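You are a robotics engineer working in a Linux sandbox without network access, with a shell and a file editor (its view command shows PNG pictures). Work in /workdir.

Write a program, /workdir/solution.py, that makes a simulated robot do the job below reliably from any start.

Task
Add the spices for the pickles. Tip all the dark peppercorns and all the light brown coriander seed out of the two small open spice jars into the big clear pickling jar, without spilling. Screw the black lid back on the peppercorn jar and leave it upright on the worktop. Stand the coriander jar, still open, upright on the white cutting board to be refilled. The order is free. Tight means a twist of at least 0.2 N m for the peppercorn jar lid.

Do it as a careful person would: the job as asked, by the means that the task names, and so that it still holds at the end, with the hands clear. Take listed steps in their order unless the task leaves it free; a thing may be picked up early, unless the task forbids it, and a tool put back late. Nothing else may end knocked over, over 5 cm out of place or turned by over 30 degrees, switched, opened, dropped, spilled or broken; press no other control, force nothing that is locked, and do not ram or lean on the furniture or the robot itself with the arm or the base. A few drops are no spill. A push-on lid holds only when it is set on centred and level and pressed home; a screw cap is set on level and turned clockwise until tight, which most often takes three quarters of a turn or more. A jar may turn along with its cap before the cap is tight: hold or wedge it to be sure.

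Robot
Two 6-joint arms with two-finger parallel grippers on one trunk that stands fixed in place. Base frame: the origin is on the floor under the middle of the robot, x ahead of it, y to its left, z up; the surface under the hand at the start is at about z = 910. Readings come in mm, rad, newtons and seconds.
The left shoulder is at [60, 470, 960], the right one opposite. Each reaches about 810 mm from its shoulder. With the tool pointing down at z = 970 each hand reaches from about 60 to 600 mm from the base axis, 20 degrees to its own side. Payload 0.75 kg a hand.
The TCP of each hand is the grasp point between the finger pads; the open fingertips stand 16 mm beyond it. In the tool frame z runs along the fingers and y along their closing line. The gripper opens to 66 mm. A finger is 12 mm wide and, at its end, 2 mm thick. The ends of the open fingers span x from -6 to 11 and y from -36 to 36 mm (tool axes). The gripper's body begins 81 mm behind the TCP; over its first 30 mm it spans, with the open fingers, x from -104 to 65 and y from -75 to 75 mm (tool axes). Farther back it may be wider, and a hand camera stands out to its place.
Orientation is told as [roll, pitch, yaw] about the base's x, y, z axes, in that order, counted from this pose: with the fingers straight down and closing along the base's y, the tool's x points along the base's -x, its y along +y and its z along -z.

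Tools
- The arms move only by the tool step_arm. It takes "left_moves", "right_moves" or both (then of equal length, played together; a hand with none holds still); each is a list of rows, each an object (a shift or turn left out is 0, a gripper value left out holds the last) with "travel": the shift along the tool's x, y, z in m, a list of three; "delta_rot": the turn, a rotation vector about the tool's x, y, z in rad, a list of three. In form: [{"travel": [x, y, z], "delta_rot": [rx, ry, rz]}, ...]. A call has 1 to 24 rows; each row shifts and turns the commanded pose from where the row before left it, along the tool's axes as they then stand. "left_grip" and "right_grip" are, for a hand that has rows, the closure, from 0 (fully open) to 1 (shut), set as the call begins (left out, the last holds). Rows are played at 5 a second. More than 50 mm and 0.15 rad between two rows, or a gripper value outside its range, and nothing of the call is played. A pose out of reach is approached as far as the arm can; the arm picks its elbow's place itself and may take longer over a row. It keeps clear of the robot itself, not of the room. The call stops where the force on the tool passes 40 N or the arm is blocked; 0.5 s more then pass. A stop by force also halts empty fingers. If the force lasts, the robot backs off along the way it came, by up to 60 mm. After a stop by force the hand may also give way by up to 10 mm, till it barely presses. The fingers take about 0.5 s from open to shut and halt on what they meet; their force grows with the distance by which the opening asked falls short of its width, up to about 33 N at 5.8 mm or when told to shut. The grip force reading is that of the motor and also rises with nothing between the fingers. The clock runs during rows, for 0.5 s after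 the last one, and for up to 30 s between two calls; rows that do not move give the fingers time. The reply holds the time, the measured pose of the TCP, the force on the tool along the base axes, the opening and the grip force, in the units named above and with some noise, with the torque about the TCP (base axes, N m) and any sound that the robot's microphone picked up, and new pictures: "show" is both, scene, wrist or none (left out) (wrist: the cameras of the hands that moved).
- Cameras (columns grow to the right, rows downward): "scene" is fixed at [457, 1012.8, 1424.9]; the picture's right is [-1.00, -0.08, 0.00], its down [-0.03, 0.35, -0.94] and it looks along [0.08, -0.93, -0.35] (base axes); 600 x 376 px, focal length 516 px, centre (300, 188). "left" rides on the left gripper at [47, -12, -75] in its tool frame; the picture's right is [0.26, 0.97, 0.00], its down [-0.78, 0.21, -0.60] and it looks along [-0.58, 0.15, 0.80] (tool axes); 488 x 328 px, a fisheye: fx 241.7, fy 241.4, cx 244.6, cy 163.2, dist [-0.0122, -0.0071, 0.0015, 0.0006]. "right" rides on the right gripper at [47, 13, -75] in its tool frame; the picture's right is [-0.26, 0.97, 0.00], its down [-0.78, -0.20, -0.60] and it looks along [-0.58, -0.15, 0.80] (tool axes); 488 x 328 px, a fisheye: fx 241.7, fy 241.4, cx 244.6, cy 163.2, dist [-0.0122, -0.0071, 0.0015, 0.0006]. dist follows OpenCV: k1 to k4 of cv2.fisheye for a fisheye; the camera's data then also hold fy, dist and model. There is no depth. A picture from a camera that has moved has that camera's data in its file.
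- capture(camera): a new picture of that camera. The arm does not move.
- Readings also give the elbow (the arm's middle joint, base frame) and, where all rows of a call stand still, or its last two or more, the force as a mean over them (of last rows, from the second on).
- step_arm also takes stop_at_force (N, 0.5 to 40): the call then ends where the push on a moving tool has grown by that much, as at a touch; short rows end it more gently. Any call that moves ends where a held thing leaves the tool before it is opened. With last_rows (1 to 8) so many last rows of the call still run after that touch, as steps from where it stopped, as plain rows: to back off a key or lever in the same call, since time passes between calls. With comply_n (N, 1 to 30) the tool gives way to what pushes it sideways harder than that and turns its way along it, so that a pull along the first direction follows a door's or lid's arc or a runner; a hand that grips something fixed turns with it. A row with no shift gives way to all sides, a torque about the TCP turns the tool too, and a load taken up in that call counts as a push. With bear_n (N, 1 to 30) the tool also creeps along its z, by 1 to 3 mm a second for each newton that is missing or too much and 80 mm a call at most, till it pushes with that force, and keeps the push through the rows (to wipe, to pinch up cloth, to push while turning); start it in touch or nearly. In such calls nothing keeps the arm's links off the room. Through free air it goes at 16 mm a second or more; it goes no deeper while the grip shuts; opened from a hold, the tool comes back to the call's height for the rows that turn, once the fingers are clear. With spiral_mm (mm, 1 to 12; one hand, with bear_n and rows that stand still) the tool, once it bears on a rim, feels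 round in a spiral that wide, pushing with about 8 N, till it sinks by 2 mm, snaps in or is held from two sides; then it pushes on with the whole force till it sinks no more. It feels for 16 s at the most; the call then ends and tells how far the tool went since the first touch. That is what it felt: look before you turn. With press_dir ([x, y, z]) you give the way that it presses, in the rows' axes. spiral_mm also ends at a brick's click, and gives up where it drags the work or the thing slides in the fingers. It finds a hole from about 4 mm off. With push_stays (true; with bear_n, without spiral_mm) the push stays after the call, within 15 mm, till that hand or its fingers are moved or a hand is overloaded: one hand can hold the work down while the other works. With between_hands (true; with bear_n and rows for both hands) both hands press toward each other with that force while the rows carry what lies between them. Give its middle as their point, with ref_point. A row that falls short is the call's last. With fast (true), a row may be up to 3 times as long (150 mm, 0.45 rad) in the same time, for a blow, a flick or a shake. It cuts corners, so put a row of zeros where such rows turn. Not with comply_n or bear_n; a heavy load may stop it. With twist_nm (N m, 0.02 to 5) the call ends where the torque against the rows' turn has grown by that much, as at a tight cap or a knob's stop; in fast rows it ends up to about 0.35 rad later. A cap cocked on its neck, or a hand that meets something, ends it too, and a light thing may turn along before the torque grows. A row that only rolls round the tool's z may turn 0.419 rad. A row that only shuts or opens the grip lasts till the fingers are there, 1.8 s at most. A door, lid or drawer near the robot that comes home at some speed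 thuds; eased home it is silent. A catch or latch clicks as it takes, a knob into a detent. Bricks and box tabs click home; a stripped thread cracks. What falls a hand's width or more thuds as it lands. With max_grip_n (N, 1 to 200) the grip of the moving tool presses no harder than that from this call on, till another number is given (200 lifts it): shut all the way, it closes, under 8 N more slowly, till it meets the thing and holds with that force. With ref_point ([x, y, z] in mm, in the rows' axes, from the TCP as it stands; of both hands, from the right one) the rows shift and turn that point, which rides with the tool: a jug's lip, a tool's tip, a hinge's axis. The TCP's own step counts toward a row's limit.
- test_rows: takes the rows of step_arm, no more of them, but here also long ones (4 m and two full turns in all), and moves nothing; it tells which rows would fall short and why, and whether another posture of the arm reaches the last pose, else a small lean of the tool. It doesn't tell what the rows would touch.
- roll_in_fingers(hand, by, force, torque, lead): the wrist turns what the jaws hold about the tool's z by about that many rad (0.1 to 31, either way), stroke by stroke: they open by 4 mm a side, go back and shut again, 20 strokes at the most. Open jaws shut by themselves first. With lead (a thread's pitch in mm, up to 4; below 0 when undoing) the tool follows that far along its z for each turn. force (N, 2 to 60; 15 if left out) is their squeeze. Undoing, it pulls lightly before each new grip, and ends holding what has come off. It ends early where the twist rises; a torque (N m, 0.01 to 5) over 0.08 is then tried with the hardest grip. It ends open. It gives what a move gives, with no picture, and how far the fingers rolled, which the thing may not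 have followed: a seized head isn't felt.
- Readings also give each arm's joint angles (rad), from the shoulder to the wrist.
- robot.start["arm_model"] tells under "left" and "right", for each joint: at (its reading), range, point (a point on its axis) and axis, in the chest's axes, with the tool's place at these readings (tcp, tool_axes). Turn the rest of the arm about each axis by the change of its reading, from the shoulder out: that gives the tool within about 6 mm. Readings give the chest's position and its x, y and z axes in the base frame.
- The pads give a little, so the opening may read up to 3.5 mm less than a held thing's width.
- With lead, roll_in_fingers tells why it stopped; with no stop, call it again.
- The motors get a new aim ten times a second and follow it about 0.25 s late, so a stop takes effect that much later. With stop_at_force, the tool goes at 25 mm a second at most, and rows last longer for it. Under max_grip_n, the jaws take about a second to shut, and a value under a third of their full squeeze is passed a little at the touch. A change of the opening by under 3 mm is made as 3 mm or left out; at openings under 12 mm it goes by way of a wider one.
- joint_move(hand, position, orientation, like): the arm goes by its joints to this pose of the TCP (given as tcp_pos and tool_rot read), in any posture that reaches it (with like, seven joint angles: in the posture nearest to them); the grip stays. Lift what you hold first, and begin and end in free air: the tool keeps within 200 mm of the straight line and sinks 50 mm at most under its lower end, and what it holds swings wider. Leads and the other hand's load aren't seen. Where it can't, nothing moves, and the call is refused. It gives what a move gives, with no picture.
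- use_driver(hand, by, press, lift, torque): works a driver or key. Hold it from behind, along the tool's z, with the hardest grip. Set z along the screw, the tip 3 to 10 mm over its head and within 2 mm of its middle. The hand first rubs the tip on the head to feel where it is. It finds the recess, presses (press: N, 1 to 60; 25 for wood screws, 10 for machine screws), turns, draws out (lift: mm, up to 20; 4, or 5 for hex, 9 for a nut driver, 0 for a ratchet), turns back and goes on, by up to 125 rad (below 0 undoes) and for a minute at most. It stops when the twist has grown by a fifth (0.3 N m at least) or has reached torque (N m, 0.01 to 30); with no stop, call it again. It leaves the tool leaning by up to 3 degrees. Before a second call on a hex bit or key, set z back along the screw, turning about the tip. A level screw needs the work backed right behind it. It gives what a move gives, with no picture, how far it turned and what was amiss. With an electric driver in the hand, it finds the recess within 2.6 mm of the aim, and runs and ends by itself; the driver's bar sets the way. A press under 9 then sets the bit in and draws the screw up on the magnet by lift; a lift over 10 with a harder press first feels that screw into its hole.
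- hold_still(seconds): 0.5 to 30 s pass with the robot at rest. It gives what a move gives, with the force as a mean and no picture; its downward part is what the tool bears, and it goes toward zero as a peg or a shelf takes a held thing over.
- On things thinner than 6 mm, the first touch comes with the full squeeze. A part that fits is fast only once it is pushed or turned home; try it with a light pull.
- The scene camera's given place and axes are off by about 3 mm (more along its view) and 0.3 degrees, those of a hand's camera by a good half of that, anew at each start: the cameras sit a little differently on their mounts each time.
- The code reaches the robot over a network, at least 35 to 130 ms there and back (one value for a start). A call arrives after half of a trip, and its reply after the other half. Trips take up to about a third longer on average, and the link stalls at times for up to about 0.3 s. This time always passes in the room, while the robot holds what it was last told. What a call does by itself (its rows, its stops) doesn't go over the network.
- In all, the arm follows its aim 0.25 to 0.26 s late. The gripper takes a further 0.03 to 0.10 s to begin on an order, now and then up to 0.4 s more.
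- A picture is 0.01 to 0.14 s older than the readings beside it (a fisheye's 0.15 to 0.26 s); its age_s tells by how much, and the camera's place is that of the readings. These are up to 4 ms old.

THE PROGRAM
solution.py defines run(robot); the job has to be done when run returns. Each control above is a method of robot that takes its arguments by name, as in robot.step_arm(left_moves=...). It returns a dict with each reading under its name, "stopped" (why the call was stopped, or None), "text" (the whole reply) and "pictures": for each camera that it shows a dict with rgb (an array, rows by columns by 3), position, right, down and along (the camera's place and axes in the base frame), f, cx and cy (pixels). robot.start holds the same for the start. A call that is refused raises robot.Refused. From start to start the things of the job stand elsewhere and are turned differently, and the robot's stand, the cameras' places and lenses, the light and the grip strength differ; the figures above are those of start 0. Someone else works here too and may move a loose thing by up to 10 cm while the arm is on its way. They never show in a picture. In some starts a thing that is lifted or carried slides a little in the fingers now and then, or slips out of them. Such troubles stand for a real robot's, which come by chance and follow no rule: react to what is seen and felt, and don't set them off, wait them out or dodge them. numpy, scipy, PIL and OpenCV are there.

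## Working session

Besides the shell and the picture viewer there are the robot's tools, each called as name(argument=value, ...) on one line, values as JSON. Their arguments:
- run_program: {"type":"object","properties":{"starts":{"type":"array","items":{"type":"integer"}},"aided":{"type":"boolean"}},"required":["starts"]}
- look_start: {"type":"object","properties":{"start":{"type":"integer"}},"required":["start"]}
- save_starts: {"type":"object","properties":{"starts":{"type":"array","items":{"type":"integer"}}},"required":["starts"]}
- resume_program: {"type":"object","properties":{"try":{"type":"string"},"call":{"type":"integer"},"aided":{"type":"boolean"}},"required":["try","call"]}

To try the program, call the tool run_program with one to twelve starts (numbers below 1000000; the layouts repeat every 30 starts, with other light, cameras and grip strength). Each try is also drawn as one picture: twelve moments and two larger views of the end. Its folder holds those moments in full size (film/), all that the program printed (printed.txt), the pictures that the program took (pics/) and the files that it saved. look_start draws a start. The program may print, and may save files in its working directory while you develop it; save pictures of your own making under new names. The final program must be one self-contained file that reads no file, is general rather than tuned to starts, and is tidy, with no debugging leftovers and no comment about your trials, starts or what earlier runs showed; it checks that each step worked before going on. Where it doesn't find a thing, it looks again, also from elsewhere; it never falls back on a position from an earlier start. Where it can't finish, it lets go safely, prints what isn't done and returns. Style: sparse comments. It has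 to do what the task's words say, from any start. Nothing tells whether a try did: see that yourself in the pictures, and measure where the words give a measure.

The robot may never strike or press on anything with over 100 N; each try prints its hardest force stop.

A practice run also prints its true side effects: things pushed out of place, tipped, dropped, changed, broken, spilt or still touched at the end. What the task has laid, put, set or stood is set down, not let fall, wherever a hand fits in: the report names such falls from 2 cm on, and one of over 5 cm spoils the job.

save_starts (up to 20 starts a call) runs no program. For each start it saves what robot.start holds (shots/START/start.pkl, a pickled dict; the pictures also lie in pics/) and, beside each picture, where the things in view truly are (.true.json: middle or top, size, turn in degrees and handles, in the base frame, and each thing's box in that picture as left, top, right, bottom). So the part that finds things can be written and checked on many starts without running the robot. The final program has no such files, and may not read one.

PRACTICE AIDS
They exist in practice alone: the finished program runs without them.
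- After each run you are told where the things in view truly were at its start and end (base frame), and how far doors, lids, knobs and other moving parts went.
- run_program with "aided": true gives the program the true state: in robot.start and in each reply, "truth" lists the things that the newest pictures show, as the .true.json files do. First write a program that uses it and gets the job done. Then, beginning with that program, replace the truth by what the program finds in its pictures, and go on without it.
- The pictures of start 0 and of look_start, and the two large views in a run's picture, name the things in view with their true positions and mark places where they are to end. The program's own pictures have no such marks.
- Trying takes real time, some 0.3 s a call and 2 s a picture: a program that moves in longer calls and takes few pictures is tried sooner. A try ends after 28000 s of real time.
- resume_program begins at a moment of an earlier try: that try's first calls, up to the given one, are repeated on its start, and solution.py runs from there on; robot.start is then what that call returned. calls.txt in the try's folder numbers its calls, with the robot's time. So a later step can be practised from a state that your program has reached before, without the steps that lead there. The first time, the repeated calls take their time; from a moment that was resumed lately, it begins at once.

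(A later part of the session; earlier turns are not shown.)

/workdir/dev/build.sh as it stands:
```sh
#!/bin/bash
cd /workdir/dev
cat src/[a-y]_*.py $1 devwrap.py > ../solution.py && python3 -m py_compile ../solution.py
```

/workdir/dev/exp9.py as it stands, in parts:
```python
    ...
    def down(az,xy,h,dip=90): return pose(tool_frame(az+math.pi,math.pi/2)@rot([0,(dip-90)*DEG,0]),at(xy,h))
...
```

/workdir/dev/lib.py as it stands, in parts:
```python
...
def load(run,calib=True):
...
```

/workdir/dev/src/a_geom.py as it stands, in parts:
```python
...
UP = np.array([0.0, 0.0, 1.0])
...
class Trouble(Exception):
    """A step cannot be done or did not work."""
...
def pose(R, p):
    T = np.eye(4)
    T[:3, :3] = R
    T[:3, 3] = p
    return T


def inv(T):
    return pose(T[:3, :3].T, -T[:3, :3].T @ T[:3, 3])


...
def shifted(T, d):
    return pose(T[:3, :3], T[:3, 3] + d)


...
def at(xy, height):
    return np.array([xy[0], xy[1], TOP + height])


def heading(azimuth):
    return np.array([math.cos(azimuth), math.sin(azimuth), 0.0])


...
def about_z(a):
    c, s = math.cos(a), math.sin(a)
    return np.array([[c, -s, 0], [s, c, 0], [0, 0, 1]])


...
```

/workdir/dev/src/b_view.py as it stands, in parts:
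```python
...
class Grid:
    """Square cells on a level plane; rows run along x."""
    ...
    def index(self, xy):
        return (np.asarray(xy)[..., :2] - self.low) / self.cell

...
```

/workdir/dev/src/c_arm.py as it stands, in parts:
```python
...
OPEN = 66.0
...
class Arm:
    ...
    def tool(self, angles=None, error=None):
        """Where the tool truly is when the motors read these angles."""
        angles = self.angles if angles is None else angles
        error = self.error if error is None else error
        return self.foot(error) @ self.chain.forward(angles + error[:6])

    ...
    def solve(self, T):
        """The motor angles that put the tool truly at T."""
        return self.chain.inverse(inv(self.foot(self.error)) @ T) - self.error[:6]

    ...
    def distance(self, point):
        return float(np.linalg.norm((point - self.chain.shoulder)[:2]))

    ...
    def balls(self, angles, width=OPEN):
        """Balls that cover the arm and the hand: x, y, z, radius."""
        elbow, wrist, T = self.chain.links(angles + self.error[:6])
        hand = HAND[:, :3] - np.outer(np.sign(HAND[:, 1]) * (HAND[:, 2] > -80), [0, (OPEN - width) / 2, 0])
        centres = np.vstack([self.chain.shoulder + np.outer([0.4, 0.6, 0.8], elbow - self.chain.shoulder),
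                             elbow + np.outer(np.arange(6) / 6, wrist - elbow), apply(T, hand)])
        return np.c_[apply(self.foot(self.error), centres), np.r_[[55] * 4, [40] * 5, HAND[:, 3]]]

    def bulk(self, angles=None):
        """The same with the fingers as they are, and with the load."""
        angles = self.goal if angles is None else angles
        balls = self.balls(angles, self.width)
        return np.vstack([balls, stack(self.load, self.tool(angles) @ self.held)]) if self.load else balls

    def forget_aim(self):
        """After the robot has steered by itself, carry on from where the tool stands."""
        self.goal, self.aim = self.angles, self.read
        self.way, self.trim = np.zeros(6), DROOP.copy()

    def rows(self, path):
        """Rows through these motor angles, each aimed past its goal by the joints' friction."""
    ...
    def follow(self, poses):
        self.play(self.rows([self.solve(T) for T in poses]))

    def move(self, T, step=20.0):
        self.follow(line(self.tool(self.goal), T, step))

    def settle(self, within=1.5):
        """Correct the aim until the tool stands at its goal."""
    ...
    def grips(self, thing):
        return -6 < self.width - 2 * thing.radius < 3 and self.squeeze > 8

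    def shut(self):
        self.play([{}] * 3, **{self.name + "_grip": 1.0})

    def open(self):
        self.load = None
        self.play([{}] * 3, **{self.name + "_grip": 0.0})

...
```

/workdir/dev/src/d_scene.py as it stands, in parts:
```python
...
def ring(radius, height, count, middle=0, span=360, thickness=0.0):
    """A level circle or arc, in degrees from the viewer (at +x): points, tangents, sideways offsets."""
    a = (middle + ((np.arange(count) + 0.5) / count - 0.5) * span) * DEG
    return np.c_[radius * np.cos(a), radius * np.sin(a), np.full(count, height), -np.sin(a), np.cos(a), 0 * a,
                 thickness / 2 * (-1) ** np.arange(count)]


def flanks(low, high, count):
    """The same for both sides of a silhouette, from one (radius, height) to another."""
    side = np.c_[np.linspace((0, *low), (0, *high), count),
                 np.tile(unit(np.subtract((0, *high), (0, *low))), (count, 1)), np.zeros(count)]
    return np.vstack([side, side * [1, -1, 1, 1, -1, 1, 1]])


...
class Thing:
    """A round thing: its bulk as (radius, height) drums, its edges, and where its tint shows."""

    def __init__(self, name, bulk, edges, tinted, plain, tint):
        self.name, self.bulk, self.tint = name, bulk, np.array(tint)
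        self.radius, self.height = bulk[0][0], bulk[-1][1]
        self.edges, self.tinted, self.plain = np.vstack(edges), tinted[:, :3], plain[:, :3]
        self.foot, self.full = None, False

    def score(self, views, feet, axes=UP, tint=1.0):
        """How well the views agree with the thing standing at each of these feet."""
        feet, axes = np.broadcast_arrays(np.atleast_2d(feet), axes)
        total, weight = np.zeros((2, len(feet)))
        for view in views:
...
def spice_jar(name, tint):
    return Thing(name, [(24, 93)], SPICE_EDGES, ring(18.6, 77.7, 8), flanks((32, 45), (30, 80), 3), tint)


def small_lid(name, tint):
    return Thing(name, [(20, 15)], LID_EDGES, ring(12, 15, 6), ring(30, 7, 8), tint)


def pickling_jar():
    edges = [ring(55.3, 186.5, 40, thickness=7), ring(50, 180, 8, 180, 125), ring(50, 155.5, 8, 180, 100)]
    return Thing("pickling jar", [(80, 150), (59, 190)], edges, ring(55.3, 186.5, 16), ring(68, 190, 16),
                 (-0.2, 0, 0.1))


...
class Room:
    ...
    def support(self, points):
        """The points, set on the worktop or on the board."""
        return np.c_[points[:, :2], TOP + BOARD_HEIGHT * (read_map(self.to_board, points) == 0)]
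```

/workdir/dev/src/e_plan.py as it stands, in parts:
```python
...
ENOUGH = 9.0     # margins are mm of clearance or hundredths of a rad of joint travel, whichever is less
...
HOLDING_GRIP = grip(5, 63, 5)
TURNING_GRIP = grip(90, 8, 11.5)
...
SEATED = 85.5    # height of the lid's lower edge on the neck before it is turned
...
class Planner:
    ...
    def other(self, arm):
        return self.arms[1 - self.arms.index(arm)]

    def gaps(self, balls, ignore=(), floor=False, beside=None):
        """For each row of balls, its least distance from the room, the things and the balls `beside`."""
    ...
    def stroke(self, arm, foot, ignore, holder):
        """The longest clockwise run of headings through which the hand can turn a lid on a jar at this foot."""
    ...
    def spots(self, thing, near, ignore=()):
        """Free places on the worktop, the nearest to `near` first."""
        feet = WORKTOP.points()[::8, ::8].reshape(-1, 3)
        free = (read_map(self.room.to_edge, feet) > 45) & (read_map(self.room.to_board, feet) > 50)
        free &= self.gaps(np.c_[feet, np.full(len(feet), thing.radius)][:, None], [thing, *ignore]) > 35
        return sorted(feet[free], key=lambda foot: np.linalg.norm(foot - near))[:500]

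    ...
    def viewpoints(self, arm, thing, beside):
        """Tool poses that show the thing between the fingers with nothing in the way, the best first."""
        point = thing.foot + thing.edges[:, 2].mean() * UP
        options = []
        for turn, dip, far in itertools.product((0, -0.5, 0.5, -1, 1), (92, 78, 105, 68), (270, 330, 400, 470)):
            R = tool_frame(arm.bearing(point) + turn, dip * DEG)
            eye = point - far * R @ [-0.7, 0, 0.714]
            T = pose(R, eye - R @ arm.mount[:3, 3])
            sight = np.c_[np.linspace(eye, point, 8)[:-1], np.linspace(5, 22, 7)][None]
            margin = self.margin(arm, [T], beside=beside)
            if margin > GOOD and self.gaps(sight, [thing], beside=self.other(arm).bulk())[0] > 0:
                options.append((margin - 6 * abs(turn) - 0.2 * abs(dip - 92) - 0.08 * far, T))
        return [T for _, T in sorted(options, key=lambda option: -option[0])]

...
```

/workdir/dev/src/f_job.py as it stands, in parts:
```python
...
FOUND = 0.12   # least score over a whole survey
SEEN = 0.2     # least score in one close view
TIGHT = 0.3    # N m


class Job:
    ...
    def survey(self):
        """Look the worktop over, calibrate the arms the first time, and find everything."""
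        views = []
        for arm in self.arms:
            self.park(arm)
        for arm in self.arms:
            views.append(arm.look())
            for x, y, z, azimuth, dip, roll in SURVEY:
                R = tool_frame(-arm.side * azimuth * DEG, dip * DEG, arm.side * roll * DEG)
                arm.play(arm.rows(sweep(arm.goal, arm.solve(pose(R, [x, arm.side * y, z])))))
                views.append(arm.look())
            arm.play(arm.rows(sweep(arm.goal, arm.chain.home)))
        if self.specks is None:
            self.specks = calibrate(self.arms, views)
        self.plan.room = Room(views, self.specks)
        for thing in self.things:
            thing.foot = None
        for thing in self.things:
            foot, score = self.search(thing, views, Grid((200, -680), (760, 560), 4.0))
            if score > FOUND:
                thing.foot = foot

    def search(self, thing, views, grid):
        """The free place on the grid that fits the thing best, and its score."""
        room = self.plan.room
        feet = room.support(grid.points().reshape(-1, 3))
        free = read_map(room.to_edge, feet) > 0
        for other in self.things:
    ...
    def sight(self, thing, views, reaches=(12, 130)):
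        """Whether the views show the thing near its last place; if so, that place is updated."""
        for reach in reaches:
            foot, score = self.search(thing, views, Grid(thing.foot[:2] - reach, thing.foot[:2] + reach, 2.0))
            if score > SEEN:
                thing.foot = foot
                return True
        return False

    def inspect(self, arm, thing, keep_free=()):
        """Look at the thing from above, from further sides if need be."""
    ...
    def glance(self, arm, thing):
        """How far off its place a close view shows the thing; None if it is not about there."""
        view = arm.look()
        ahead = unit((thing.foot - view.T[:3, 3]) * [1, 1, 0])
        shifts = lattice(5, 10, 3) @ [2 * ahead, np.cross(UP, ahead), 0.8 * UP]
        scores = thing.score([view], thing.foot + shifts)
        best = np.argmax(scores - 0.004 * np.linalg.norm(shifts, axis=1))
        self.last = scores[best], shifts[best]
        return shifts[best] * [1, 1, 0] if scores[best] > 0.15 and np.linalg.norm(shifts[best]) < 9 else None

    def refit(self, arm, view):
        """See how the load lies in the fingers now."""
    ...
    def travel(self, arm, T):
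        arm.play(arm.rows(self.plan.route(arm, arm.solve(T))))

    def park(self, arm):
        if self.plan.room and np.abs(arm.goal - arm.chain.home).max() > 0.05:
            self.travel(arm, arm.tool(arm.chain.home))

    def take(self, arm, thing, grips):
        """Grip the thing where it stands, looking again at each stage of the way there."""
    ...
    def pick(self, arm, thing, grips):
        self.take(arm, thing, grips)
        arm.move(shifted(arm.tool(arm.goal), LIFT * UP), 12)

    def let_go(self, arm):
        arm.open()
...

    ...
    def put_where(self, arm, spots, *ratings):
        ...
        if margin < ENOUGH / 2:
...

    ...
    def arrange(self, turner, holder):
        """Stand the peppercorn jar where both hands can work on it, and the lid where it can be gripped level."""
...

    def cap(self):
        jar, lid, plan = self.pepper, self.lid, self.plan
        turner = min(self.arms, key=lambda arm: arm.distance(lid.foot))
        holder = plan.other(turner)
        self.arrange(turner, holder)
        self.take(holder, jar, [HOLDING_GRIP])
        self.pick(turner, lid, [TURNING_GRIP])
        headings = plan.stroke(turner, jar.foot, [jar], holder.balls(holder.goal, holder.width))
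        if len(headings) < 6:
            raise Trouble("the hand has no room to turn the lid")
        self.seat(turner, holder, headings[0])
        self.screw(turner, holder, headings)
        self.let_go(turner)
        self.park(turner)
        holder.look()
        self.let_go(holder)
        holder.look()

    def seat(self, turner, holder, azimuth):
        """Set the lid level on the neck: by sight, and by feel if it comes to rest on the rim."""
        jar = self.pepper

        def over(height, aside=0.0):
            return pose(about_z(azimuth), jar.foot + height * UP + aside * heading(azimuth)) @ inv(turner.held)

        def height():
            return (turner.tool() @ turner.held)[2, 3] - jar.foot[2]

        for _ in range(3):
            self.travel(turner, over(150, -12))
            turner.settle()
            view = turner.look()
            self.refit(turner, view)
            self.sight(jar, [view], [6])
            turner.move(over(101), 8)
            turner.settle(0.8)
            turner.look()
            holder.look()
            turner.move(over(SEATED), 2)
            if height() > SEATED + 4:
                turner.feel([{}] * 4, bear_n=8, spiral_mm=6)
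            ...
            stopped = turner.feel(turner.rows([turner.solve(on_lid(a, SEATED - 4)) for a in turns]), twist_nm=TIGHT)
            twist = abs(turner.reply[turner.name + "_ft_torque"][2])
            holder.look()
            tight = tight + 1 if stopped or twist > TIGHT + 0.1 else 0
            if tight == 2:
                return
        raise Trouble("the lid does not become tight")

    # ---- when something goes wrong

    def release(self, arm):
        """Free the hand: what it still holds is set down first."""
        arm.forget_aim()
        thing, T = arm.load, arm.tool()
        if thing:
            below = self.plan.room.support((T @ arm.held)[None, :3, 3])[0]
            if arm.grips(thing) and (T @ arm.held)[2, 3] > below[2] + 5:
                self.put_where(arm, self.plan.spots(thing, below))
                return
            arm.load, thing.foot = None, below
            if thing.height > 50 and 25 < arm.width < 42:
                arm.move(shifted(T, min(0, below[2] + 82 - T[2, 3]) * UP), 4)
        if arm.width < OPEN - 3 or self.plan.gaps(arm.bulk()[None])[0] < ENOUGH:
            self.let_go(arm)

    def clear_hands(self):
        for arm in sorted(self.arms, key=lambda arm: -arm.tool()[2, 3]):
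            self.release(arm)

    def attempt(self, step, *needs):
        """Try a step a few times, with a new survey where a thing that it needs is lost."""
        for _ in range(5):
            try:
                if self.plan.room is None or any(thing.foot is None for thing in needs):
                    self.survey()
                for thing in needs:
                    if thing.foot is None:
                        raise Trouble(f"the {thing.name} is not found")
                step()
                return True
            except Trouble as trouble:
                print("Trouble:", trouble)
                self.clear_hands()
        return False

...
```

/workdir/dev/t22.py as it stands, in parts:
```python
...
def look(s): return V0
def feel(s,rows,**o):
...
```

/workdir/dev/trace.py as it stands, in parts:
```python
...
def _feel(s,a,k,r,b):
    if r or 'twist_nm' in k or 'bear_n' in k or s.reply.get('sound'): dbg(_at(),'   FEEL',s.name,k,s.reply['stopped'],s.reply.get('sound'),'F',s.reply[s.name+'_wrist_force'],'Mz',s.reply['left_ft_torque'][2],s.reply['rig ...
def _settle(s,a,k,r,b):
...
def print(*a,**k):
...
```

```bash
cd /workdir/dev; python3 - <<'E'
p='src/d_scene.py'; s=open(p).read()
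s=s.replace('''    """A round thing: its bulk as (radius, height) drums, its edges, and where its tint shows."""

    def __init__(self, name, bulk, edges, tinted, plain, tint):
        self.name, self.bulk, self.tint = name, bulk, np.array(tint)
''','''    """A round thing: its bulk as (radius, height) drums, its edges, where its tint shows, and a sure score."""

    def __init__(self, name, bulk, edges, tinted, plain, tint, sure):
        self.name, self.bulk, self.tint, self.sure = name, bulk, np.array(tint), sure
''')
s=s.replace("flanks((32, 45), (30, 80), 3), tint)","flanks((32, 45), (30, 80), 3), tint, 0.24)")
s=s.replace("ring(30, 7, 8), tint)","ring(30, 7, 8), tint, 0.3)")
s=s.replace("(-0.2, 0, 0.1))","(-0.3, 0, 0.15), 0.18)")
open(p,'w').write(s)

p='src/e_plan.py'; s=open(p).read()
s=s.replace("options.append((margin - 6 * abs(turn) - 0.2 * abs(dip - 92) - 0.08 * far, T))","options.append((margin - 6 * abs(turn) - 0.025 * (dip - 92) ** 2 - 0.08 * far, T))")
open(p,'w').write(s)

p='src/f_job.py'; s=open(p).read()
s=s.replace("SEEN = 0.2     # least score in one close view\nTIGHT = 0.3    # N m\n","TIGHT = 0.28   # N m beyond the twist of a freely turning lid\n")
s=s.replace("if score > SEEN:","if score > thing.sure:")
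s=s.replace('''            if score > FOUND:
                thing.foot = foot
''','''            if score > FOUND:
                thing.foot = foot
        jars = self.coriander, self.pepper
        if all(jar.foot is not None for jar in jars):
            feet = [jar.foot for jar in jars]
            green = self.coriander.score(views, feet) - self.coriander.score(views, feet, tint=0)
            self.pepper.foot, self.coriander.foot = (feet[k] for k in np.argsort(green))
''')
s=s.replace('''        return shifts[best] * [1, 1, 0] if scores[best] > 0.15 and np.linalg.norm(shifts[best]) < 9 else None
''','''        if scores[best] < 0.15 or np.linalg.norm(shifts[best]) > 11:
            return None
        shift = shifts[best] * [1, 1, 0]
        return shift if thing is self.lid else shift - ahead * (shift @ ahead)
''')
old=s[s.index("    def cap(self):"):s.index("    # ---- when something goes wrong")]
s=s.replace(old,'''    def cap(self):
        jar, lid, plan = self.pepper, self.lid, self.plan
        turner = min(self.arms, key=lambda arm: arm.distance(lid.foot))
        holder = plan.other(turner)
        self.arrange(turner, holder)
        self.take(holder, jar, [HOLDING_GRIP])
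        self.pick(turner, lid, [TURNING_GRIP])
        headings = plan.stroke(turner, jar.foot, [jar], holder.balls(holder.goal, holder.width))
        if len(headings) < 6:
            raise Trouble("the hand has no room to turn the lid")
        self.seat(turner, holder, headings[:18])
        self.screw(turner, holder, headings[:18])
        lid.foot = (turner.tool() @ turner.held)[:3, 3]
        jar.foot = at(lid.foot, 0)
        self.let_go(turner)
        turner.look()
        self.park(turner)
        holder.look()
        self.let_go(holder)
        holder.look()
        self.inspect(holder, jar)

    def seat(self, turner, holder, headings):
        """Set the lid level on the neck: by sight from several sides, and by feel if it rests on the rim."""
        jar = self.pepper

        def over(azimuth, height, aside=0.0):
            return pose(about_z(azimuth), jar.foot + height * UP + aside * heading(azimuth)) @ inv(turner.held)

        def height():
            return (turner.tool() @ turner.held)[2, 3] - jar.foot[2]

        first = headings[0]
        for _ in range(3):
            views = []
            for azimuth in headings[-1], headings[len(headings) // 2], first:
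                self.travel(turner, over(azimuth, 140, -28))
                views.append(turner.look())
            self.refit(turner, views[-1])
            jar.foot = self.search(jar, views, Grid(jar.foot[:2] - 8, jar.foot[:2] + 8, 2.0))[0]
            turner.move(over(first, 125))
            turner.move(over(first, 100), 8)
            turner.settle(0.8)
            turner.look()
            holder.look()
            turner.move(over(first, SEATED), 2)
            holder.look()
            if height() > SEATED + 4:
                turner.feel([{}] * 4, bear_n=6, spiral_mm=5)
                turner.forget_aim()
                holder.look()
            turner.look()
            if height() < SEATED + 3.5:
                return
            turner.move(shifted(turner.tool(), 40 * UP), 8)
        raise Trouble("the lid does not go onto the neck")

    def screw(self, turner, holder, headings):
        """Turn the lid a little at a time, gripping it anew after each stroke, until it is tight."""
        lid, first = self.lid, headings[0]
        offset = (turner.tool() @ turner.held)[:3, 3] - holder.tool()[:3, 3]

        def on_lid(azimuth, height):
            return pose(about_z(azimuth), at(centre, height)) @ inv(TURNING_GRIP)

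        holder.load, twists = None, []
        for _ in range(12):
            centre = holder.tool()[:3, 3] + offset
            if twists:
                turner.open()
                turner.move(shifted(turner.tool(turner.goal), 22 * UP), 8)
                turner.follow([on_lid(azimuth, SEATED + 19) for azimuth in headings[::-1]])
                turner.look()
                turner.move(on_lid(first, SEATED - 1), 6)
                turner.settle(1.2)
                turner.shut()
                if not turner.grips(lid):
                    raise Trouble("the fingers have missed the lid")
                turner.load, turner.held = lid, TURNING_GRIP
            for part in np.array_split(np.arange(first, headings[-1], -0.11), len(headings) // 3):
                turner.feel(turner.rows([turner.solve(on_lid(a, SEATED - 4)) for a in part]), twist_nm=0.2)
                twists.append(turner.reply[turner.name + "_ft_torque"][2])
                if twists[-1] > np.median(twists) + TIGHT:
                    holder.look()
                    return
            holder.look()
        raise Trouble("the lid does not become tight")

''')
old=s[s.index("    def clear_hands(self):"):s.index("    def attempt(")]
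s=s.replace(old,'''    def clear_hands(self):
        for arm in sorted(self.arms, key=lambda arm: (self.carries(arm), -arm.tool()[2, 3])):
            self.release(arm)
            self.park(arm)

''')
old=s[s.index("    def release(self, arm):"):s.index("    def clear_hands(self):")]
s=s.replace(old,'''    def resting_place(self, arm):
        """Where the load would stand if it went straight down."""
        foot, jar = (arm.tool() @ arm.held)[:3, 3], self.pepper
        if arm.load is self.lid and np.linalg.norm(foot - jar.foot - SEATED * UP) < 15:
            return foot
        return self.plan.room.support(foot[None])[0]

    def carries(self, arm):
        return bool(arm.load and arm.grips(arm.load)
                    and (arm.tool() @ arm.held)[2, 3] > self.resting_place(arm)[2] + 5)

    def release(self, arm):
        """Free the hand: what it still carries is set down first."""
        arm.forget_aim()
        thing, T = arm.load, arm.tool()
        if self.carries(arm):
            self.put_where(arm, self.plan.spots(thing, self.resting_place(arm)))
            return
        if thing:
            thing.foot, arm.load = self.resting_place(arm), None
            if thing is not self.lid and 25 < arm.width < 40:  # caught by its neck
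                arm.move(shifted(T, min(0, thing.foot[2] + 82 - T[2, 3]) * UP), 4)
        if arm.width < OPEN - 3 or self.plan.gaps(arm.bulk()[None])[0] < ENOUGH:
            self.let_go(arm)

''')
open(p,'w').write(s)
s=open('trace.py').read()
s=s.replace("k,s.reply['stopped'],s.reply.get('sound')","k.get('spiral_mm',''),(s.reply['stopped'] or '')[:90],[l for l in s.reply['text'].split('\\n') if l.startswith('heard')]")
open('trace.py','w').write(s)
E
./build.sh trace.py; cat t22.py
```

```text
# offline planner test with an ideal robot
exec(open('lib.py').read())
import traceback
from lay import layout
L,arms0,V=load('015_start3'); R0=Room(V,L[0][1]['specks']); st=L[0][2]
class V0: pass
def look(s): return V0
def feel(s,rows,**o):
    s.nrows+=len(rows)+2.5; s.angles=s.goal; s.read=s.aim
    if s.name+'_grip' in o: s.width=66 if o[s.name+'_grip']==0 else 44
    s.reply={s.name+'_ft_torque':[0,0,0],'stopped':None}
    return 'twist_nm' in o
Arm.look=look; Arm.feel=feel; Arm.nrows=0; Arm.grips=lambda s,t:True
Job.sight=lambda s,*a:True; Job.refit=lambda s,*a:None
def make(s):
    d=layout(s); J=Job(Fake(st)); g=lambda n:at(d[n]['centre'],0)
    lid=g('peppercorn jar lid') if 'peppercorn jar lid' in d else g('coriander jar lid')+[25,200,0]
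    R=Room.__new__(Room)
    for k,v in R0.__dict__.items(): setattr(R,k,ndimage.shift(v,(lid[:2]-[380,120])/2,order=0,mode='nearest'))
    J.plan.room=R; J.survey=lambda:None
    J.big.foot,J.pepper.foot,J.coriander.foot,J.lid.foot,J.things[4].foot=g('pickling jar'),g('peppercorn jar'),g('coriander jar'),lid,lid-[25,200,0]
    return J
for s in [int(a) for a in sys.argv[1:]]:
    J=make(s); out=[]
    def take(arm,th,grips,f=J.take):
        m,h,T=J.plan.best_grip(arm,th.foot,grips,[th],J.plan.other(arm).bulk()); out.append('%s:%s%.0f/m%.0f'%(arm.name[0],th.name[:3],math.degrees(math.atan2(-h[2,2],-h[0,2])),m)); f(arm,th,grips)
    def put(arm,foot,f=J.put): out.append('->(%d,%d)'%tuple(foot[:2])); f(arm,foot)
    def screw(a,b,h,f=J.screw): out.append('stroke%d'%len(h)); f(a,b,h)
    J.take,J.put,J.screw=take,put,screw; t0=time.time()
    try: J.do()
    except Trouble as e: out.append('!!'+str(e)+' '+'<'.join(f.name for f in traceback.extract_tb(e.__traceback__)[-2:0:-1]))
    print(s,'cpu%.0f t%.0f'%(time.time()-t0,sum(a.nrows for a in J.arms)/5),*out,flush=True)
```

run_program(starts=[0,1,2,4,5,6,7,10], aided=true)

```text
start 0: the program ran to its end; ended at 1447 s after 752 calls; force stops 1, the hardest at 44 N; side effects: coriander jar/cap was pushed out of place; pepper jar/cap is still touched; picture: runs/020_start0/film.png
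truly, at the start (base frame, mm): peppercorn jar middle [492.0, 271.0, 956.0], turned 98.0 degrees; pickling jar middle [494.0, 95.0, 1005.0], turned -160.0 degrees; coriander jar middle [398.0, -175.0, 956.0], turned -99.0 degrees; peppercorn jar lid middle [380.0, 170.0, 917.0], turned -90.0 degrees; pickling cucumber middle [610.0, -287.0, 934.0], turned -132.0 degrees; top drawer middle [509.0, 478.0, 784.0], slid to 0.0 (shut 0.0, open 475.0); jar lid middle [650.0, 390.0, 916.0], turned -90.0 degrees
truly, at the end (base frame, mm): peppercorn jar middle [309.0, -103.0, 956.0], turned 79.0 degrees; pickling jar middle [494.0, 95.0, 1005.0], turned -160.0 degrees; coriander jar middle [505.0, -423.0, 956.0], turned -154.0 degrees; cutting board top [699.0, -310.0, 920.0], turned -90.0 degrees; coriander jar lid middle [310.0, -103.0, 998.0], turned 19.0 degrees; pickling cucumber middle [610.0, -287.0, 934.0], turned -132.0 degrees; kitchen scale tare button middle [624.0, 615.0, 929.0], slid to -0.0 (shut 0.0, open 2.0); jar lid middle [650.0, 390.0, 916.0], turned -90.0 degrees
truly, parts that move: top drawer slides from 0 (shut) to 475 (open) mm: 0 at the start, 0 to 0 on the way, 0 at the end; kitchen scale tare button slides from 0 (shut) to 2 (open) mm: -0 at the start, -0 to -0 on the way, -0 at the end; wall cupboard light button slides from 0 (shut) to 2 (open) mm: -0 at the start, -0 to -0 on the way, -0 at the end; second drawer slides from 0 (shut) to 475 (open) mm: 0 at the start, 0 to 0 on the way, 0 at the end; cancel button slides from 0 (shut) to 2 (open) mm: -0 at the start, -0 to -0 on the way, -0 at the end; browning dial turns from 0 (shut) to 250 (open) degrees: 0 at the start, 0 to 0 on the way, 0 at the end
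Trouble: stopped in row 1 (left hand): the force on the tool passed its limit at 44 N (the readings are from after the stop); the commanded pose is now the measured one
Trouble: the black lid is not seen standing where it was
Trouble: the lid does not become tight
Trouble: the black lid is not seen standing where it was
Trouble: there is no good place for the peppercorn jar

start 1: the program ran to its end; ended at 920 s after 475 calls; force stops 0; side effects: coriander jar/cap was pushed out of place; coriander jar/cap is still touched; picture: runs/020_start1/film.png
truly, at the start (base frame, mm): peppercorn jar middle [438.0, 269.0, 956.0], turned 65.0 degrees; pickling jar middle [408.0, 15.0, 1005.0], turned -177.0 degrees; coriander jar middle [374.0, -153.0, 956.0], turned 25.0 degrees; cutting board top [649.0, -360.0, 920.0], turned -90.0 degrees; pickling cucumber middle [560.0, -337.0, 934.0], turned -132.0 degrees; kitchen scale tare button middle [574.0, 565.0, 929.0], slid to -0.0 (shut 0.0, open 2.0); pickling cucumber middle [536.0, -239.0, 935.0], turned -112.0 degrees; jar lid middle [600.0, 340.0, 916.0], turned -90.0 degrees; pickling cucumber middle [567.0, -255.0, 934.0], turned -113.0 degrees; peppercorn jar lid middle [330.0, 120.0, 917.0], turned -90.0 degrees; cutting board middle [649.0, -379.0, 915.0], turned -89.0 degrees; pickling cucumber middle [661.0, -361.0, 935.0], turned -174.0 degrees
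truly, at the end (base frame, mm): peppercorn jar middle [349.0, -144.0, 956.0], turned 29.0 degrees; pickling jar middle [403.0, 27.0, 1005.0], turned 176.0 degrees; coriander jar middle [607.0, -462.0, 966.0], turned 12.0 degrees; cutting board top [649.0, -360.0, 920.0], turned -90.0 degrees; coriander jar lid middle [337.0, -137.0, 1040.0], turned -88.0 degrees; peppercorn jar lid middle [349.0, -144.0, 999.0], turned -134.0 degrees; pickling cucumber middle [536.0, -239.0, 935.0], turned -112.0 degrees; pickling cucumber middle [567.0, -255.0, 934.0], turned -113.0 degrees; paper towel middle [613.0, -106.0, 910.0], its own corners [[511.0, -38.0, 910.0], [497.0, -147.0, 910.0], [715.0, -173.0, 910.0], [729.0, -64.0, 910.0]], 100% lying open; paper towel roll middle [641.0, -131.0, 945.0], turned 177.0 degrees; pickling cucumber middle [560.0, -337.0, 934.0], turned -132.0 degrees; pickling cucumber middle [689.0, -224.0, 935.0], turned -178.0 degrees; pickling cucumber middle [673.0, -275.0, 936.0], turned 166.0 degrees; pickling cucumber middle [659.0, -313.0, 936.0], turned 173.0 degrees; pickling cucumber middle [661.0, -361.0, 935.0], turned -174.0 degrees; cutting board middle [649.0, -379.0, 915.0], turned -89.0 degrees
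truly, parts that move: kitchen scale tare button slides from 0 (shut) to 2 (open) mm: -0 at the start, -0 to -0 on the way, -0 at the end; top drawer slides from 0 (shut) to 475 (open) mm: 0 at the start, 0 to 0 on the way, 0 at the end; browning dial turns from 0 (shut) to 250 (open) degrees: 0 at the start, 0 to 0 on the way, 0 at the end; cancel button slides from 0 (shut) to 2 (open) mm: -0 at the start, -0 to -0 on the way, -0 at the end; second drawer slides from 0 (shut) to 475 (open) mm: 0 at the start, 0 to 0 on the way, 0 at the end
Trouble: the left arm cannot reach where it is to go
Trouble: the right hand has no room at the black lid
Trouble: the black lid is not seen standing where it was
Trouble: the lid does not go onto the neck
EXC Trouble('the left arm has no clear way')

start 2: the program ran to its end; ended at 512 s after 249 calls; force stops 1, the hardest at 40 N; side effects: none; picture: runs/020_start2/film.png
truly, at the start (base frame, mm): peppercorn jar middle [428.0, 315.0, 956.0], turned 157.0 degrees; pickling jar middle [504.0, 76.0, 1005.0], turned 25.0 degrees; coriander jar middle [366.0, -132.0, 956.0], turned -22.0 degrees; cutting board top [699.0, -310.0, 920.0], turned -90.0 degrees; peppercorn jar lid middle [380.0, 170.0, 917.0], turned -90.0 degrees; pickling cucumber middle [610.0, -287.0, 934.0], turned -132.0 degrees; top drawer middle [509.0, 478.0, 784.0], slid to 0.0 (shut 0.0, open 475.0); jar lid middle [650.0, 390.0, 916.0], turned -90.0 degrees
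truly, at the end (base frame, mm): peppercorn jar middle [314.0, 106.0, 956.0], turned -179.0 degrees; pickling jar middle [504.0, 76.0, 1005.0], turned 25.0 degrees; coriander jar middle [637.0, -419.0, 966.0], turned -15.0 degrees; peppercorn jar lid middle [280.0, 56.0, 917.0], turned 161.0 degrees; coriander jar lid middle [355.0, -30.0, 917.0], turned -90.0 degrees; paper towel middle [663.0, -56.0, 910.0], its own corners [[561.0, 12.0, 910.0], [547.0, -97.0, 910.0], [765.0, -123.0, 910.0], [779.0, -14.0, 910.0]], 100% lying open; pickling cucumber middle [586.0, -189.0, 935.0], turned -112.0 degrees; paper towel roll middle [691.0, -81.0, 945.0], turned 177.0 degrees; pickling cucumber middle [617.0, -205.0, 934.0], turned -113.0 degrees
truly, parts that move: top drawer slides from 0 (shut) to 475 (open) mm: 0 at the start, 0 to 0 on the way, 0 at the end; kitchen scale tare button slides from 0 (shut) to 2 (open) mm: -0 at the start, -0 to -0 on the way, -0 at the end; browning dial turns from 0 (shut) to 250 (open) degrees: 0 at the start, 0 to 0 on the way, 0 at the end; cancel button slides from 0 (shut) to 2 (open) mm: -0 at the start, -0 to -0 on the way, -0 at the end; second drawer slides from 0 (shut) to 475 (open) mm: 0 at the start, 0 to 0 on the way, 0 at the end
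Trouble: the left arm cannot reach where it is to go
EXC Trouble('stopped in row 6 (left hand): the force on the tool passed its limit at 40 N (the readings are from after the stop) (hand on the other arm); the commanded pose is now the measured one')

start 4: the program ran to its end; ended at 230 s after 101 calls; force stops 0; side effects: coriander jar tipped; coriander jar was dropped, not set down; picture: runs/020_start4/film.png
truly, at the start (base frame, mm): peppercorn jar middle [490.0, 182.0, 956.0], turned 95.0 degrees; pickling jar middle [516.0, 13.0, 1005.0], turned -91.0 degrees; coriander jar middle [437.0, -204.0, 956.0], turned -53.0 degrees; cutting board top [749.0, -310.0, 920.0], turned -90.0 degrees; peppercorn jar lid middle [430.0, 170.0, 917.0], turned -90.0 degrees
truly, at the end (base frame, mm): peppercorn jar middle [490.0, 182.0, 956.0], turned 95.0 degrees; pickling jar middle [516.0, 13.0, 1005.0], turned -91.0 degrees; coriander jar middle [378.0, -210.0, 934.0], turned -63.0 degrees; cutting board top [749.0, -310.0, 920.0], turned -90.0 degrees; peppercorn jar lid middle [430.0, 170.0, 917.0], turned -90.0 degrees
Trouble: stopped in row 6 (right hand): the held thing left the tool; the commanded pose is now the measured one
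Trouble: the right hand has no room at the coriander jar
Trouble: the right hand has no room at the coriander jar
Trouble: the right hand has no room at the coriander jar
Trouble: the right hand has no room at the coriander jar

start 5: the program ran to its end; ended at 499 s after 251 calls; force stops 0; side effects: none; picture: runs/020_start5/film.png
truly, at the start (base frame, mm): peppercorn jar middle [500.0, 226.0, 956.0], turned 37.0 degrees; pickling jar middle [519.0, 62.0, 1005.0], turned 91.0 degrees; coriander jar middle [487.0, -173.0, 956.0], turned 34.0 degrees; cutting board top [749.0, -260.0, 920.0], turned -90.0 degrees; peppercorn jar lid middle [430.0, 220.0, 917.0], turned -90.0 degrees
truly, at the end (base frame, mm): peppercorn jar middle [359.0, 126.0, 956.0], turned 9.0 degrees; pickling jar middle [520.0, 59.0, 1005.0], turned 93.0 degrees; coriander jar middle [705.0, -360.0, 966.0], turned 56.0 degrees; cutting board top [749.0, -260.0, 920.0], turned -90.0 degrees
truly, parts that move: browning dial turns from 0 (shut) to 250 (open) degrees: 0 at the start, 0 to 0 on the way, 0 at the end; kitchen scale tare button slides from 0 (shut) to 2 (open) mm: -0 at the start, -0 to -0 on the way, -0 at the end; top drawer slides from 0 (shut) to 475 (open) mm: 0 at the start, 0 to 0 on the way, 0 at the end

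start 6: the program ran to its end; ended at 654 s after 276 calls; force stops 0; side effects: none; picture: runs/020_start6/film.png
truly, at the start (base frame, mm): peppercorn jar middle [445.0, 140.0, 956.0], turned -60.0 degrees; pickling jar middle [550.0, -64.0, 1005.0], turned -169.0 degrees; coriander jar middle [540.0, -268.0, 956.0], turned -39.0 degrees; cutting board top [749.0, -460.0, 920.0], turned -90.0 degrees; coriander jar lid middle [405.0, -180.0, 917.0], turned -90.0 degrees; pickling cucumber middle [636.0, -339.0, 935.0], turned -112.0 degrees; pickling cucumber middle [660.0, -437.0, 934.0], turned -132.0 degrees; pickling cucumber middle [667.0, -355.0, 934.0], turned -113.0 degrees
truly, at the end (base frame, mm): peppercorn jar middle [446.0, 138.0, 956.0], turned -61.0 degrees; pickling jar middle [573.0, -86.0, 1005.0], turned -155.0 degrees; coriander jar middle [707.0, -574.0, 966.0], turned -1.0 degrees; cutting board top [749.0, -460.0, 920.0], turned -90.0 degrees; coriander jar lid middle [405.0, -180.0, 917.0], turned -90.0 degrees; pickling cucumber middle [636.0, -339.0, 935.0], turned -112.0 degrees; pickling cucumber middle [660.0, -437.0, 934.0], turned -132.0 degrees
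truly, parts that move: kitchen scale tare button slides from 0 (shut) to 2 (open) mm: -0 at the start, -0 to -0 on the way, -0 at the end; cancel button slides from 0 (shut) to 2 (open) mm: -0 at the start, -0 to -0 on the way, -0 at the end; browning dial turns from 0 (shut) to 250 (open) degrees: 0 at the start, 0 to 0 on the way, 0 at the end; top drawer slides from 0 (shut) to 475 (open) mm: 0 at the start, 0 to 0 on the way, 0 at the end; second drawer slides from 0 (shut) to 475 (open) mm: 0 at the start, 0 to 0 on the way, 0 at the end
Trouble: the pickling jar is not seen standing where it was
Trouble: the peppercorn jar is not found
Trouble: the peppercorn jar is not found
Trouble: the peppercorn jar is not found
Trouble: the peppercorn jar is not found

start 7: the program ran to its end; ended at 802 s after 387 calls; force stops 0; side effects: none; picture: runs/020_start7/film.png
truly, at the start (base frame, mm): peppercorn jar middle [464.0, 227.0, 956.0], turned 138.0 degrees; pickling jar middle [468.0, 33.0, 1005.0], turned 85.0 degrees; coriander jar middle [441.0, -121.0, 956.0], turned 159.0 degrees; cutting board top [699.0, -310.0, 920.0], turned -90.0 degrees; peppercorn jar lid middle [380.0, 170.0, 917.0], turned -90.0 degrees; pickling cucumber middle [610.0, -287.0, 934.0], turned -132.0 degrees; top drawer middle [509.0, 478.0, 784.0], slid to 0.0 (shut 0.0, open 475.0); jar lid middle [650.0, 390.0, 916.0], turned -90.0 degrees
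truly, at the end (base frame, mm): peppercorn jar middle [333.0, 124.0, 956.0], turned 93.0 degrees; pickling jar middle [468.0, 33.0, 1005.0], turned 85.0 degrees; coriander jar middle [640.0, -416.0, 966.0], turned 128.0 degrees; cutting board top [699.0, -310.0, 920.0], turned -90.0 degrees; jar lid middle [650.0, 390.0, 916.0], turned -90.0 degrees; pickling cucumber middle [610.0, -287.0, 934.0], turned -132.0 degrees
truly, parts that move: top drawer slides from 0 (shut) to 475 (open) mm: 0 at the start, 0 to 0 on the way, 0 at the end; kitchen scale tare button slides from 0 (shut) to 2 (open) mm: -0 at the start, -0 to -0 on the way, -0 at the end
Trouble: the hand has no room to turn the lid
Trouble: stopped in row 4 (left hand): the held thing left the tool; the commanded pose is now the measured one
Trouble: the black lid is not seen standing where it was
Trouble: there is no good place for the peppercorn jar
Trouble: the peppercorn jar has slipped out of the fingers

start 10: the program ran to its end; ended at 1329 s after 723 calls; force stops 0; side effects: none; picture: runs/020_start10/film.png
truly, at the start (base frame, mm): peppercorn jar middle [547.0, 301.0, 956.0], turned -65.0 degrees; pickling jar middle [558.0, 56.0, 1005.0], turned -86.0 degrees; coriander jar middle [452.0, -210.0, 956.0], turned 138.0 degrees; cutting board top [749.0, -360.0, 920.0], turned -90.0 degrees; peppercorn jar lid middle [430.0, 120.0, 917.0], turned -90.0 degrees; pickling cucumber middle [660.0, -337.0, 934.0], turned -132.0 degrees
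truly, at the end (base frame, mm): peppercorn jar middle [330.0, 89.0, 956.0], turned -117.0 degrees; pickling jar middle [558.0, 56.0, 1005.0], turned -85.0 degrees; coriander jar middle [697.0, -466.0, 966.0], turned 120.0 degrees; cutting board top [749.0, -360.0, 920.0], turned -90.0 degrees; peppercorn jar lid middle [330.0, 89.0, 999.0], turned 125.0 degrees; pickling cucumber middle [660.0, -337.0, 934.0], turned -132.0 degrees
truly, parts that move: browning dial turns from 0 (shut) to 250 (open) degrees: 0 at the start, 0 to 0 on the way, 0 at the end; cancel button slides from 0 (shut) to 2 (open) mm: -0 at the start, -0 to -0 on the way, -0 at the end; kitchen scale tare button slides from 0 (shut) to 2 (open) mm: -0 at the start, -0 to -0 on the way, -0 at the end; top drawer slides from 0 (shut) to 475 (open) mm: 0 at the start, 0 to 0 on the way, 0 at the end; second drawer slides from 0 (shut) to 475 (open) mm: 0 at the start, 0 to 0 on the way, 0 at the end
Trouble: the coriander jar has slipped out of the fingers
Trouble: the coriander jar has slipped out of the fingers
Trouble: the peppercorn jar has slipped out of the fingers
Trouble: stopped in row 8 (left hand): the held thing left the tool; the commanded pose is now the measured one
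Trouble: the lid does not go onto the neck
Trouble: the lid does not go onto the neck
Trouble: the lid does not go onto the neck
```

```bash
cd /workdir/runs; ls -la --time-style=full-iso 020*/log.pkl | cut -c24-; du -sh /workdir/runs; df -h /workdir | tail -1
```

```text
t 102916859 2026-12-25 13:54:39.091896442 +0000 020_start0/log.pkl
t  71469975 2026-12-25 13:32:54.599841421 +0000 020_start1/log.pkl
t 103473408 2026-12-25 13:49:58.859884622 +0000 020_start10/log.pkl
t  41157939 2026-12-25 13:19:50.979808369 +0000 020_start2/log.pkl
t  19361380 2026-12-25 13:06:32.475774690 +0000 020_start4/log.pkl
t  41591960 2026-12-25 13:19:12.563806749 +0000 020_start5/log.pkl
t  55598175 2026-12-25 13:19:33.799807644 +0000 020_start6/log.pkl
t  56087913 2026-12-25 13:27:02.175826556 +0000 020_start7/log.pkl
1.8G	/workdir/runs
/dev/vda        252G  3.4G   78G   5% /
```

```bash
cd /workdir/dev; cat > slips.py <<'E'
import pickle,glob,sys,numpy as np
for d in sorted(sum([glob.glob(f'/workdir/runs/{p}*/') for p in sys.argv[1:]],[])):
    L=pickle.load(open(d+'log.pkl','rb')); out=[]
    for h in('left','right'):
        on=None
        for i,(n,k,r) in enumerate(L):
            w,f=r[h+'_gripper_width'],r[h+'_finger_force']
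            if k.get(h+'_grip')==1 and w>30: on=(i,r['t'],r[h+'_tcp_pos'],w); continue
            if on and k.get(h+'_grip')==0:
                if r['t']-on[1]>0 and zmax-on[2][2]>28: out.append((on[1],'%s%d:%.0fs'%(h[0],on[3],r['t']-on[1])))
                on=None
            zmax=r[h+'_tcp_pos'][2] if not on or i==on[0]+1 else max(zmax,r[h+'_tcp_pos'][2])
            if on and (f<8 or w<on[3]-7 or 'left the tool' in (r['stopped'] or '')):
                p=L[i-1][2]
                out.append((on[1],'\n   SLIP %s call %d w0 %.1f held %.1f-%.1fs dz %.0f-%.0f rows %d w %.1f f %.0f %s %s\n  '%(h,i,on[3],p['t']-on[1],r['t']-on[1],p[h+'_tcp_pos'][2]-on[2][2],r[h+'_tcp_pos'][2]-on[2][2],len(k.get(h+'_moves',[])),w,f,(r['stopped'] or '')[:17],[l for l in r['text'].split('\n') if l.startswith('heard')]))); on=None
    print(d.split('/')[-2],*[o[1] for o in sorted(out)])
E
python3 slips.py 018 019 020
```

```text
018_start3 
   SLIP right call 54 w0 44.8 held 0.7-2.2s dz 0-38 rows 4 w 45.9 f 0  []
  
018_start8
019_start3 r44:59s 
   SLIP left call 102 w0 45.6 held 7.1-9.4s dz 41-219 rows 20 w 0.0 f 25 stopped in row 6  ['heard: thud']
   l44:71s l39:20s l39:42s
019_start8 r45:60s
020_start0 r45:66s l45:56s l38:12s l38:133s r38:14s r45:16s r38:153s r45:27s
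020_start1 r46:68s l46:59s l39:12s l38:49s r39:14s r46:17s
020_start10 
   SLIP right call 55 w0 46.1 held 0.8-2.8s dz -0-37 rows 4 w 36.0 f 32  []
   r44:20s l45:59s 
   SLIP right call 156 w0 44.7 held 0.7-2.6s dz 0-33 rows 4 w 35.4 f 32  []
   r45:20s l45:5s 
   SLIP left call 227 w0 46.4 held 7.4-10.1s dz 39-291 rows 17 w 0.0 f 24 stopped in row 8  ['heard: thud']
   l45:56s l39:10s l38:155s l38:153s l39:165s l39:53s
020_start2 r45:67s l45:79s l39:154s
020_start4 
   SLIP right call 57 w0 45.8 held 6.9-9.0s dz 38-189 rows 24 w 0.0 f 21 stopped in row 6  []
  
020_start5 r45:66s l46:57s l39:146s
020_start6 r44:68s r45:20s
020_start7 r46:65s l46:76s l38:23s l45:16s 
   SLIP right call 280 w0 45.8 held 71.3-73.1s dz -1--1 rows 0 w 45.8 f 33 stopped in row 4  []
   
   SLIP left call 280 w0 39.1 held 54.1-55.9s dz 113-136 rows 12 w 0.0 f 25 stopped in row 4  []
   l45:41s 
   SLIP left call 382 w0 45.6 held 0.8-2.6s dz 0-38 rows 4 w 34.8 f 33  []
  
```

```bash
cd /workdir/dev; cat > show.py <<'E'
import pickle,sys
L=pickle.load(open(f'/workdir/runs/{sys.argv[1]}/log.pkl','rb')); h=sys.argv[2]; nm=sys.argv[3]
for i in range(int(sys.argv[4]),int(sys.argv[5])+1):
    n,k,r=L[i]; print(i,r['t'],{a[0]+a[-4:]:(len(b) if a.endswith('moves') else b) for a,b in k.items()},r[h+'_tcp_pos'],r[h+'_gripper_width'],r[h+'_finger_force'],[ (t['centre'],t['tilt']) for t in r.get('truth',[]) or [] if t['name'] in nm.split(',')],(r['stopped'] or '')[:50],[l for l in r['text'].split('\n') if l.startswith('heard')] or '')
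E
python3 show.py 020_start10 right "coriander jar" 53 58;python3 show.py 020_start10 right "coriander jar" 154 159; python3 show.py 020_start10 left "peppercorn jar" 224 228; python3 show.py 020_start4 right "coriander jar" 54 59; python3 show.py 020_start7 left "peppercorn jar lid" 277 282;python3 show.py 020_start7 left "peppercorn jar" 380 387
```

```text
53 131.0 {'roves': 3, 'rgrip': 1.0} [454.8, -214.9, 963.7] 46.1 33.3 [([452.0, -211.0, 957.0], 0)]  
54 131.8 {'roves': 1, 'sshow': 'wrist'} [454.6, -214.9, 963.6] 46.1 32.8 [([452.0, -211.0, 957.0], 0)]  
55 133.8 {'roves': 4} [452.7, -212.8, 1000.4] 36.0 32.2 [([456.0, -204.0, 957.0], 3)]  
56 134.7 {'roves': 2} [453.6, -211.9, 1003.6] 36.0 32.6 [([457.0, -202.0, 961.0], 2)]  
57 136.9 {'roves': 3, 'rgrip': 0.0} [453.6, -212.0, 1003.4] 65.8 0.1 [([456.0, -203.0, 956.0], 0)]  
58 138.7 {'roves': 6} [405.8, -255.1, 1030.1] 65.8 0.1 [([456.0, -203.0, 956.0], 0)]  
154 303.7 {'roves': 3, 'rgrip': 1.0} [366.1, -21.9, 961.1] 44.7 33.2 [([360.0, -19.0, 957.0], 0)]  
155 304.4 {'roves': 1, 'sshow': 'wrist'} [366.2, -21.9, 961.1] 44.7 33.9 [([360.0, -19.0, 957.0], 0)]  
156 306.3 {'roves': 4} [363.3, -20.9, 993.9] 35.4 32.4 [([355.0, -20.0, 960.0], 3)]  
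157 307.3 {'roves': 1} [363.5, -20.1, 995.9] 35.4 32.3 [([355.0, -19.0, 962.0], 4)]  
158 308.6 {'roves': 3, 'rgrip': 0.0} [363.2, -19.7, 997.0] 66.1 0.0 [([358.0, -18.0, 956.0], 0)]  
159 310.4 {'roves': 6} [309.7, -57.0, 1028.5] 66.1 0.1 [([358.0, -18.0, 956.0], 0)]  
224 418.5 {'loves': 4} [544.9, 310.9, 998.5] 46.4 33.4 [([544.0, 298.0, 992.0], 0)]  
225 423.1 {'roves': 20} [545.3, 310.7, 1001.3] 46.4 33.1 [([544.0, 298.0, 995.0], 0)]  
226 423.8 {'roves': 1, 'sshow': 'wrist'} [545.4, 310.7, 1001.6] 46.4 33.4 [([544.0, 298.0, 995.0], 0)]  
227 426.5 {'loves': 17} [506.3, 235.1, 1253.2] 0.0 23.5 [([541.0, 244.0, 956.0], 0)] stopped in row 8 (left hand): the held thing left  ['heard: thud']
228 428.0 {'loves': 3, 'lgrip': 0.0} [506.3, 235.1, 1252.7] 66.1 0.1 [([541.0, 244.0, 956.0], 0)]  
54 132.1 {'roves': 4} [433.7, -206.7, 997.6] 45.8 25.7 [([432.0, -203.0, 992.0], 1)]  
55 136.1 {'loves': 17} [435.3, -206.4, 1000.1] 45.8 25.8 [([434.0, -203.0, 994.0], 0)]  
56 136.9 {'loves': 1, 'sshow': 'wrist'} [435.4, -206.4, 1000.4] 45.8 26.3 [([434.0, -203.0, 994.0], 0)]  
57 139.0 {'roves': 24} [432.7, -204.6, 1151.0] 0.0 20.8 [([378.0, -210.0, 934.0], 90)] stopped in row 6 (right hand): the held thing left 
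58 140.6 {'roves': 3, 'rgrip': 0.0} [432.6, -204.4, 1151.0] 66.1 0.2 [([378.0, -210.0, 934.0], 90)]  
59 142.3 {'roves': 6} [395.4, -258.3, 1176.3] 66.1 0.0 [([378.0, -210.0, 934.0], 90)]  
277 531.9 {'loves': 1, 'sshow': 'wrist'} [317.7, 108.0, 1045.2] 38.8 32.0 [([315.0, 114.0, 1030.0], 6)]  
278 534.6 {'loves': 11} [324.1, 89.6, 1042.4] 38.8 31.9 [([322.0, 94.0, 1027.0], 9)]  
279 535.4 {'loves': 1, 'sshow': 'wrist'} [324.5, 89.8, 1041.4] 38.8 31.8 [([323.0, 94.0, 1026.0], 9)]  
280 537.2 {'loves': 12} [331.7, 86.9, 1064.5] 0.0 24.9 [([324.0, 93.0, 1007.0], 18)] stopped in row 4 (left hand): the held thing left  
281 538.8 {'loves': 3, 'lgrip': 0.0} [331.8, 87.4, 1064.7] 65.9 0.1 [([324.0, 93.0, 1007.0], 18)]  
282 540.8 {'loves': 6} [336.3, 88.3, 1134.7] 65.9 0.1 [([324.0, 93.0, 1007.0], 18)]  
380 787.3 {'loves': 3, 'lgrip': 1.0} [315.7, 131.5, 955.6] 45.6 33.0 [([334.0, 127.0, 957.0], 0)]  
381 788.1 {'loves': 1, 'sshow': 'wrist'} [315.8, 131.5, 955.7] 45.6 32.8 [([334.0, 127.0, 957.0], 0)]  
382 789.9 {'loves': 4} [313.2, 131.0, 993.5] 34.8 32.7 [([330.0, 129.0, 957.0], 4)]  
383 791.1 {'loves': 3} [314.5, 128.7, 995.0] 33.4 27.8 [([331.0, 126.0, 957.0], 3)]  
384 792.5 {'loves': 3, 'lgrip': 0.0} [314.6, 129.4, 993.2] 65.9 0.0 [([333.0, 124.0, 956.0], 0)]  
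385 794.2 {'loves': 6} [266.2, 172.1, 1019.8] 65.9 0.1 [([333.0, 124.0, 956.0], 0)]  
386 799.6 {'loves': 24} [344.4, 407.0, 1156.8] 65.9 0.1 [([333.0, 124.0, 956.0], 0)]  
387 801.8 {'loves': 8} [300.9, 472.6, 1157.0] 65.9 0.1 [([333.0, 124.0, 956.0], 0)]  
```

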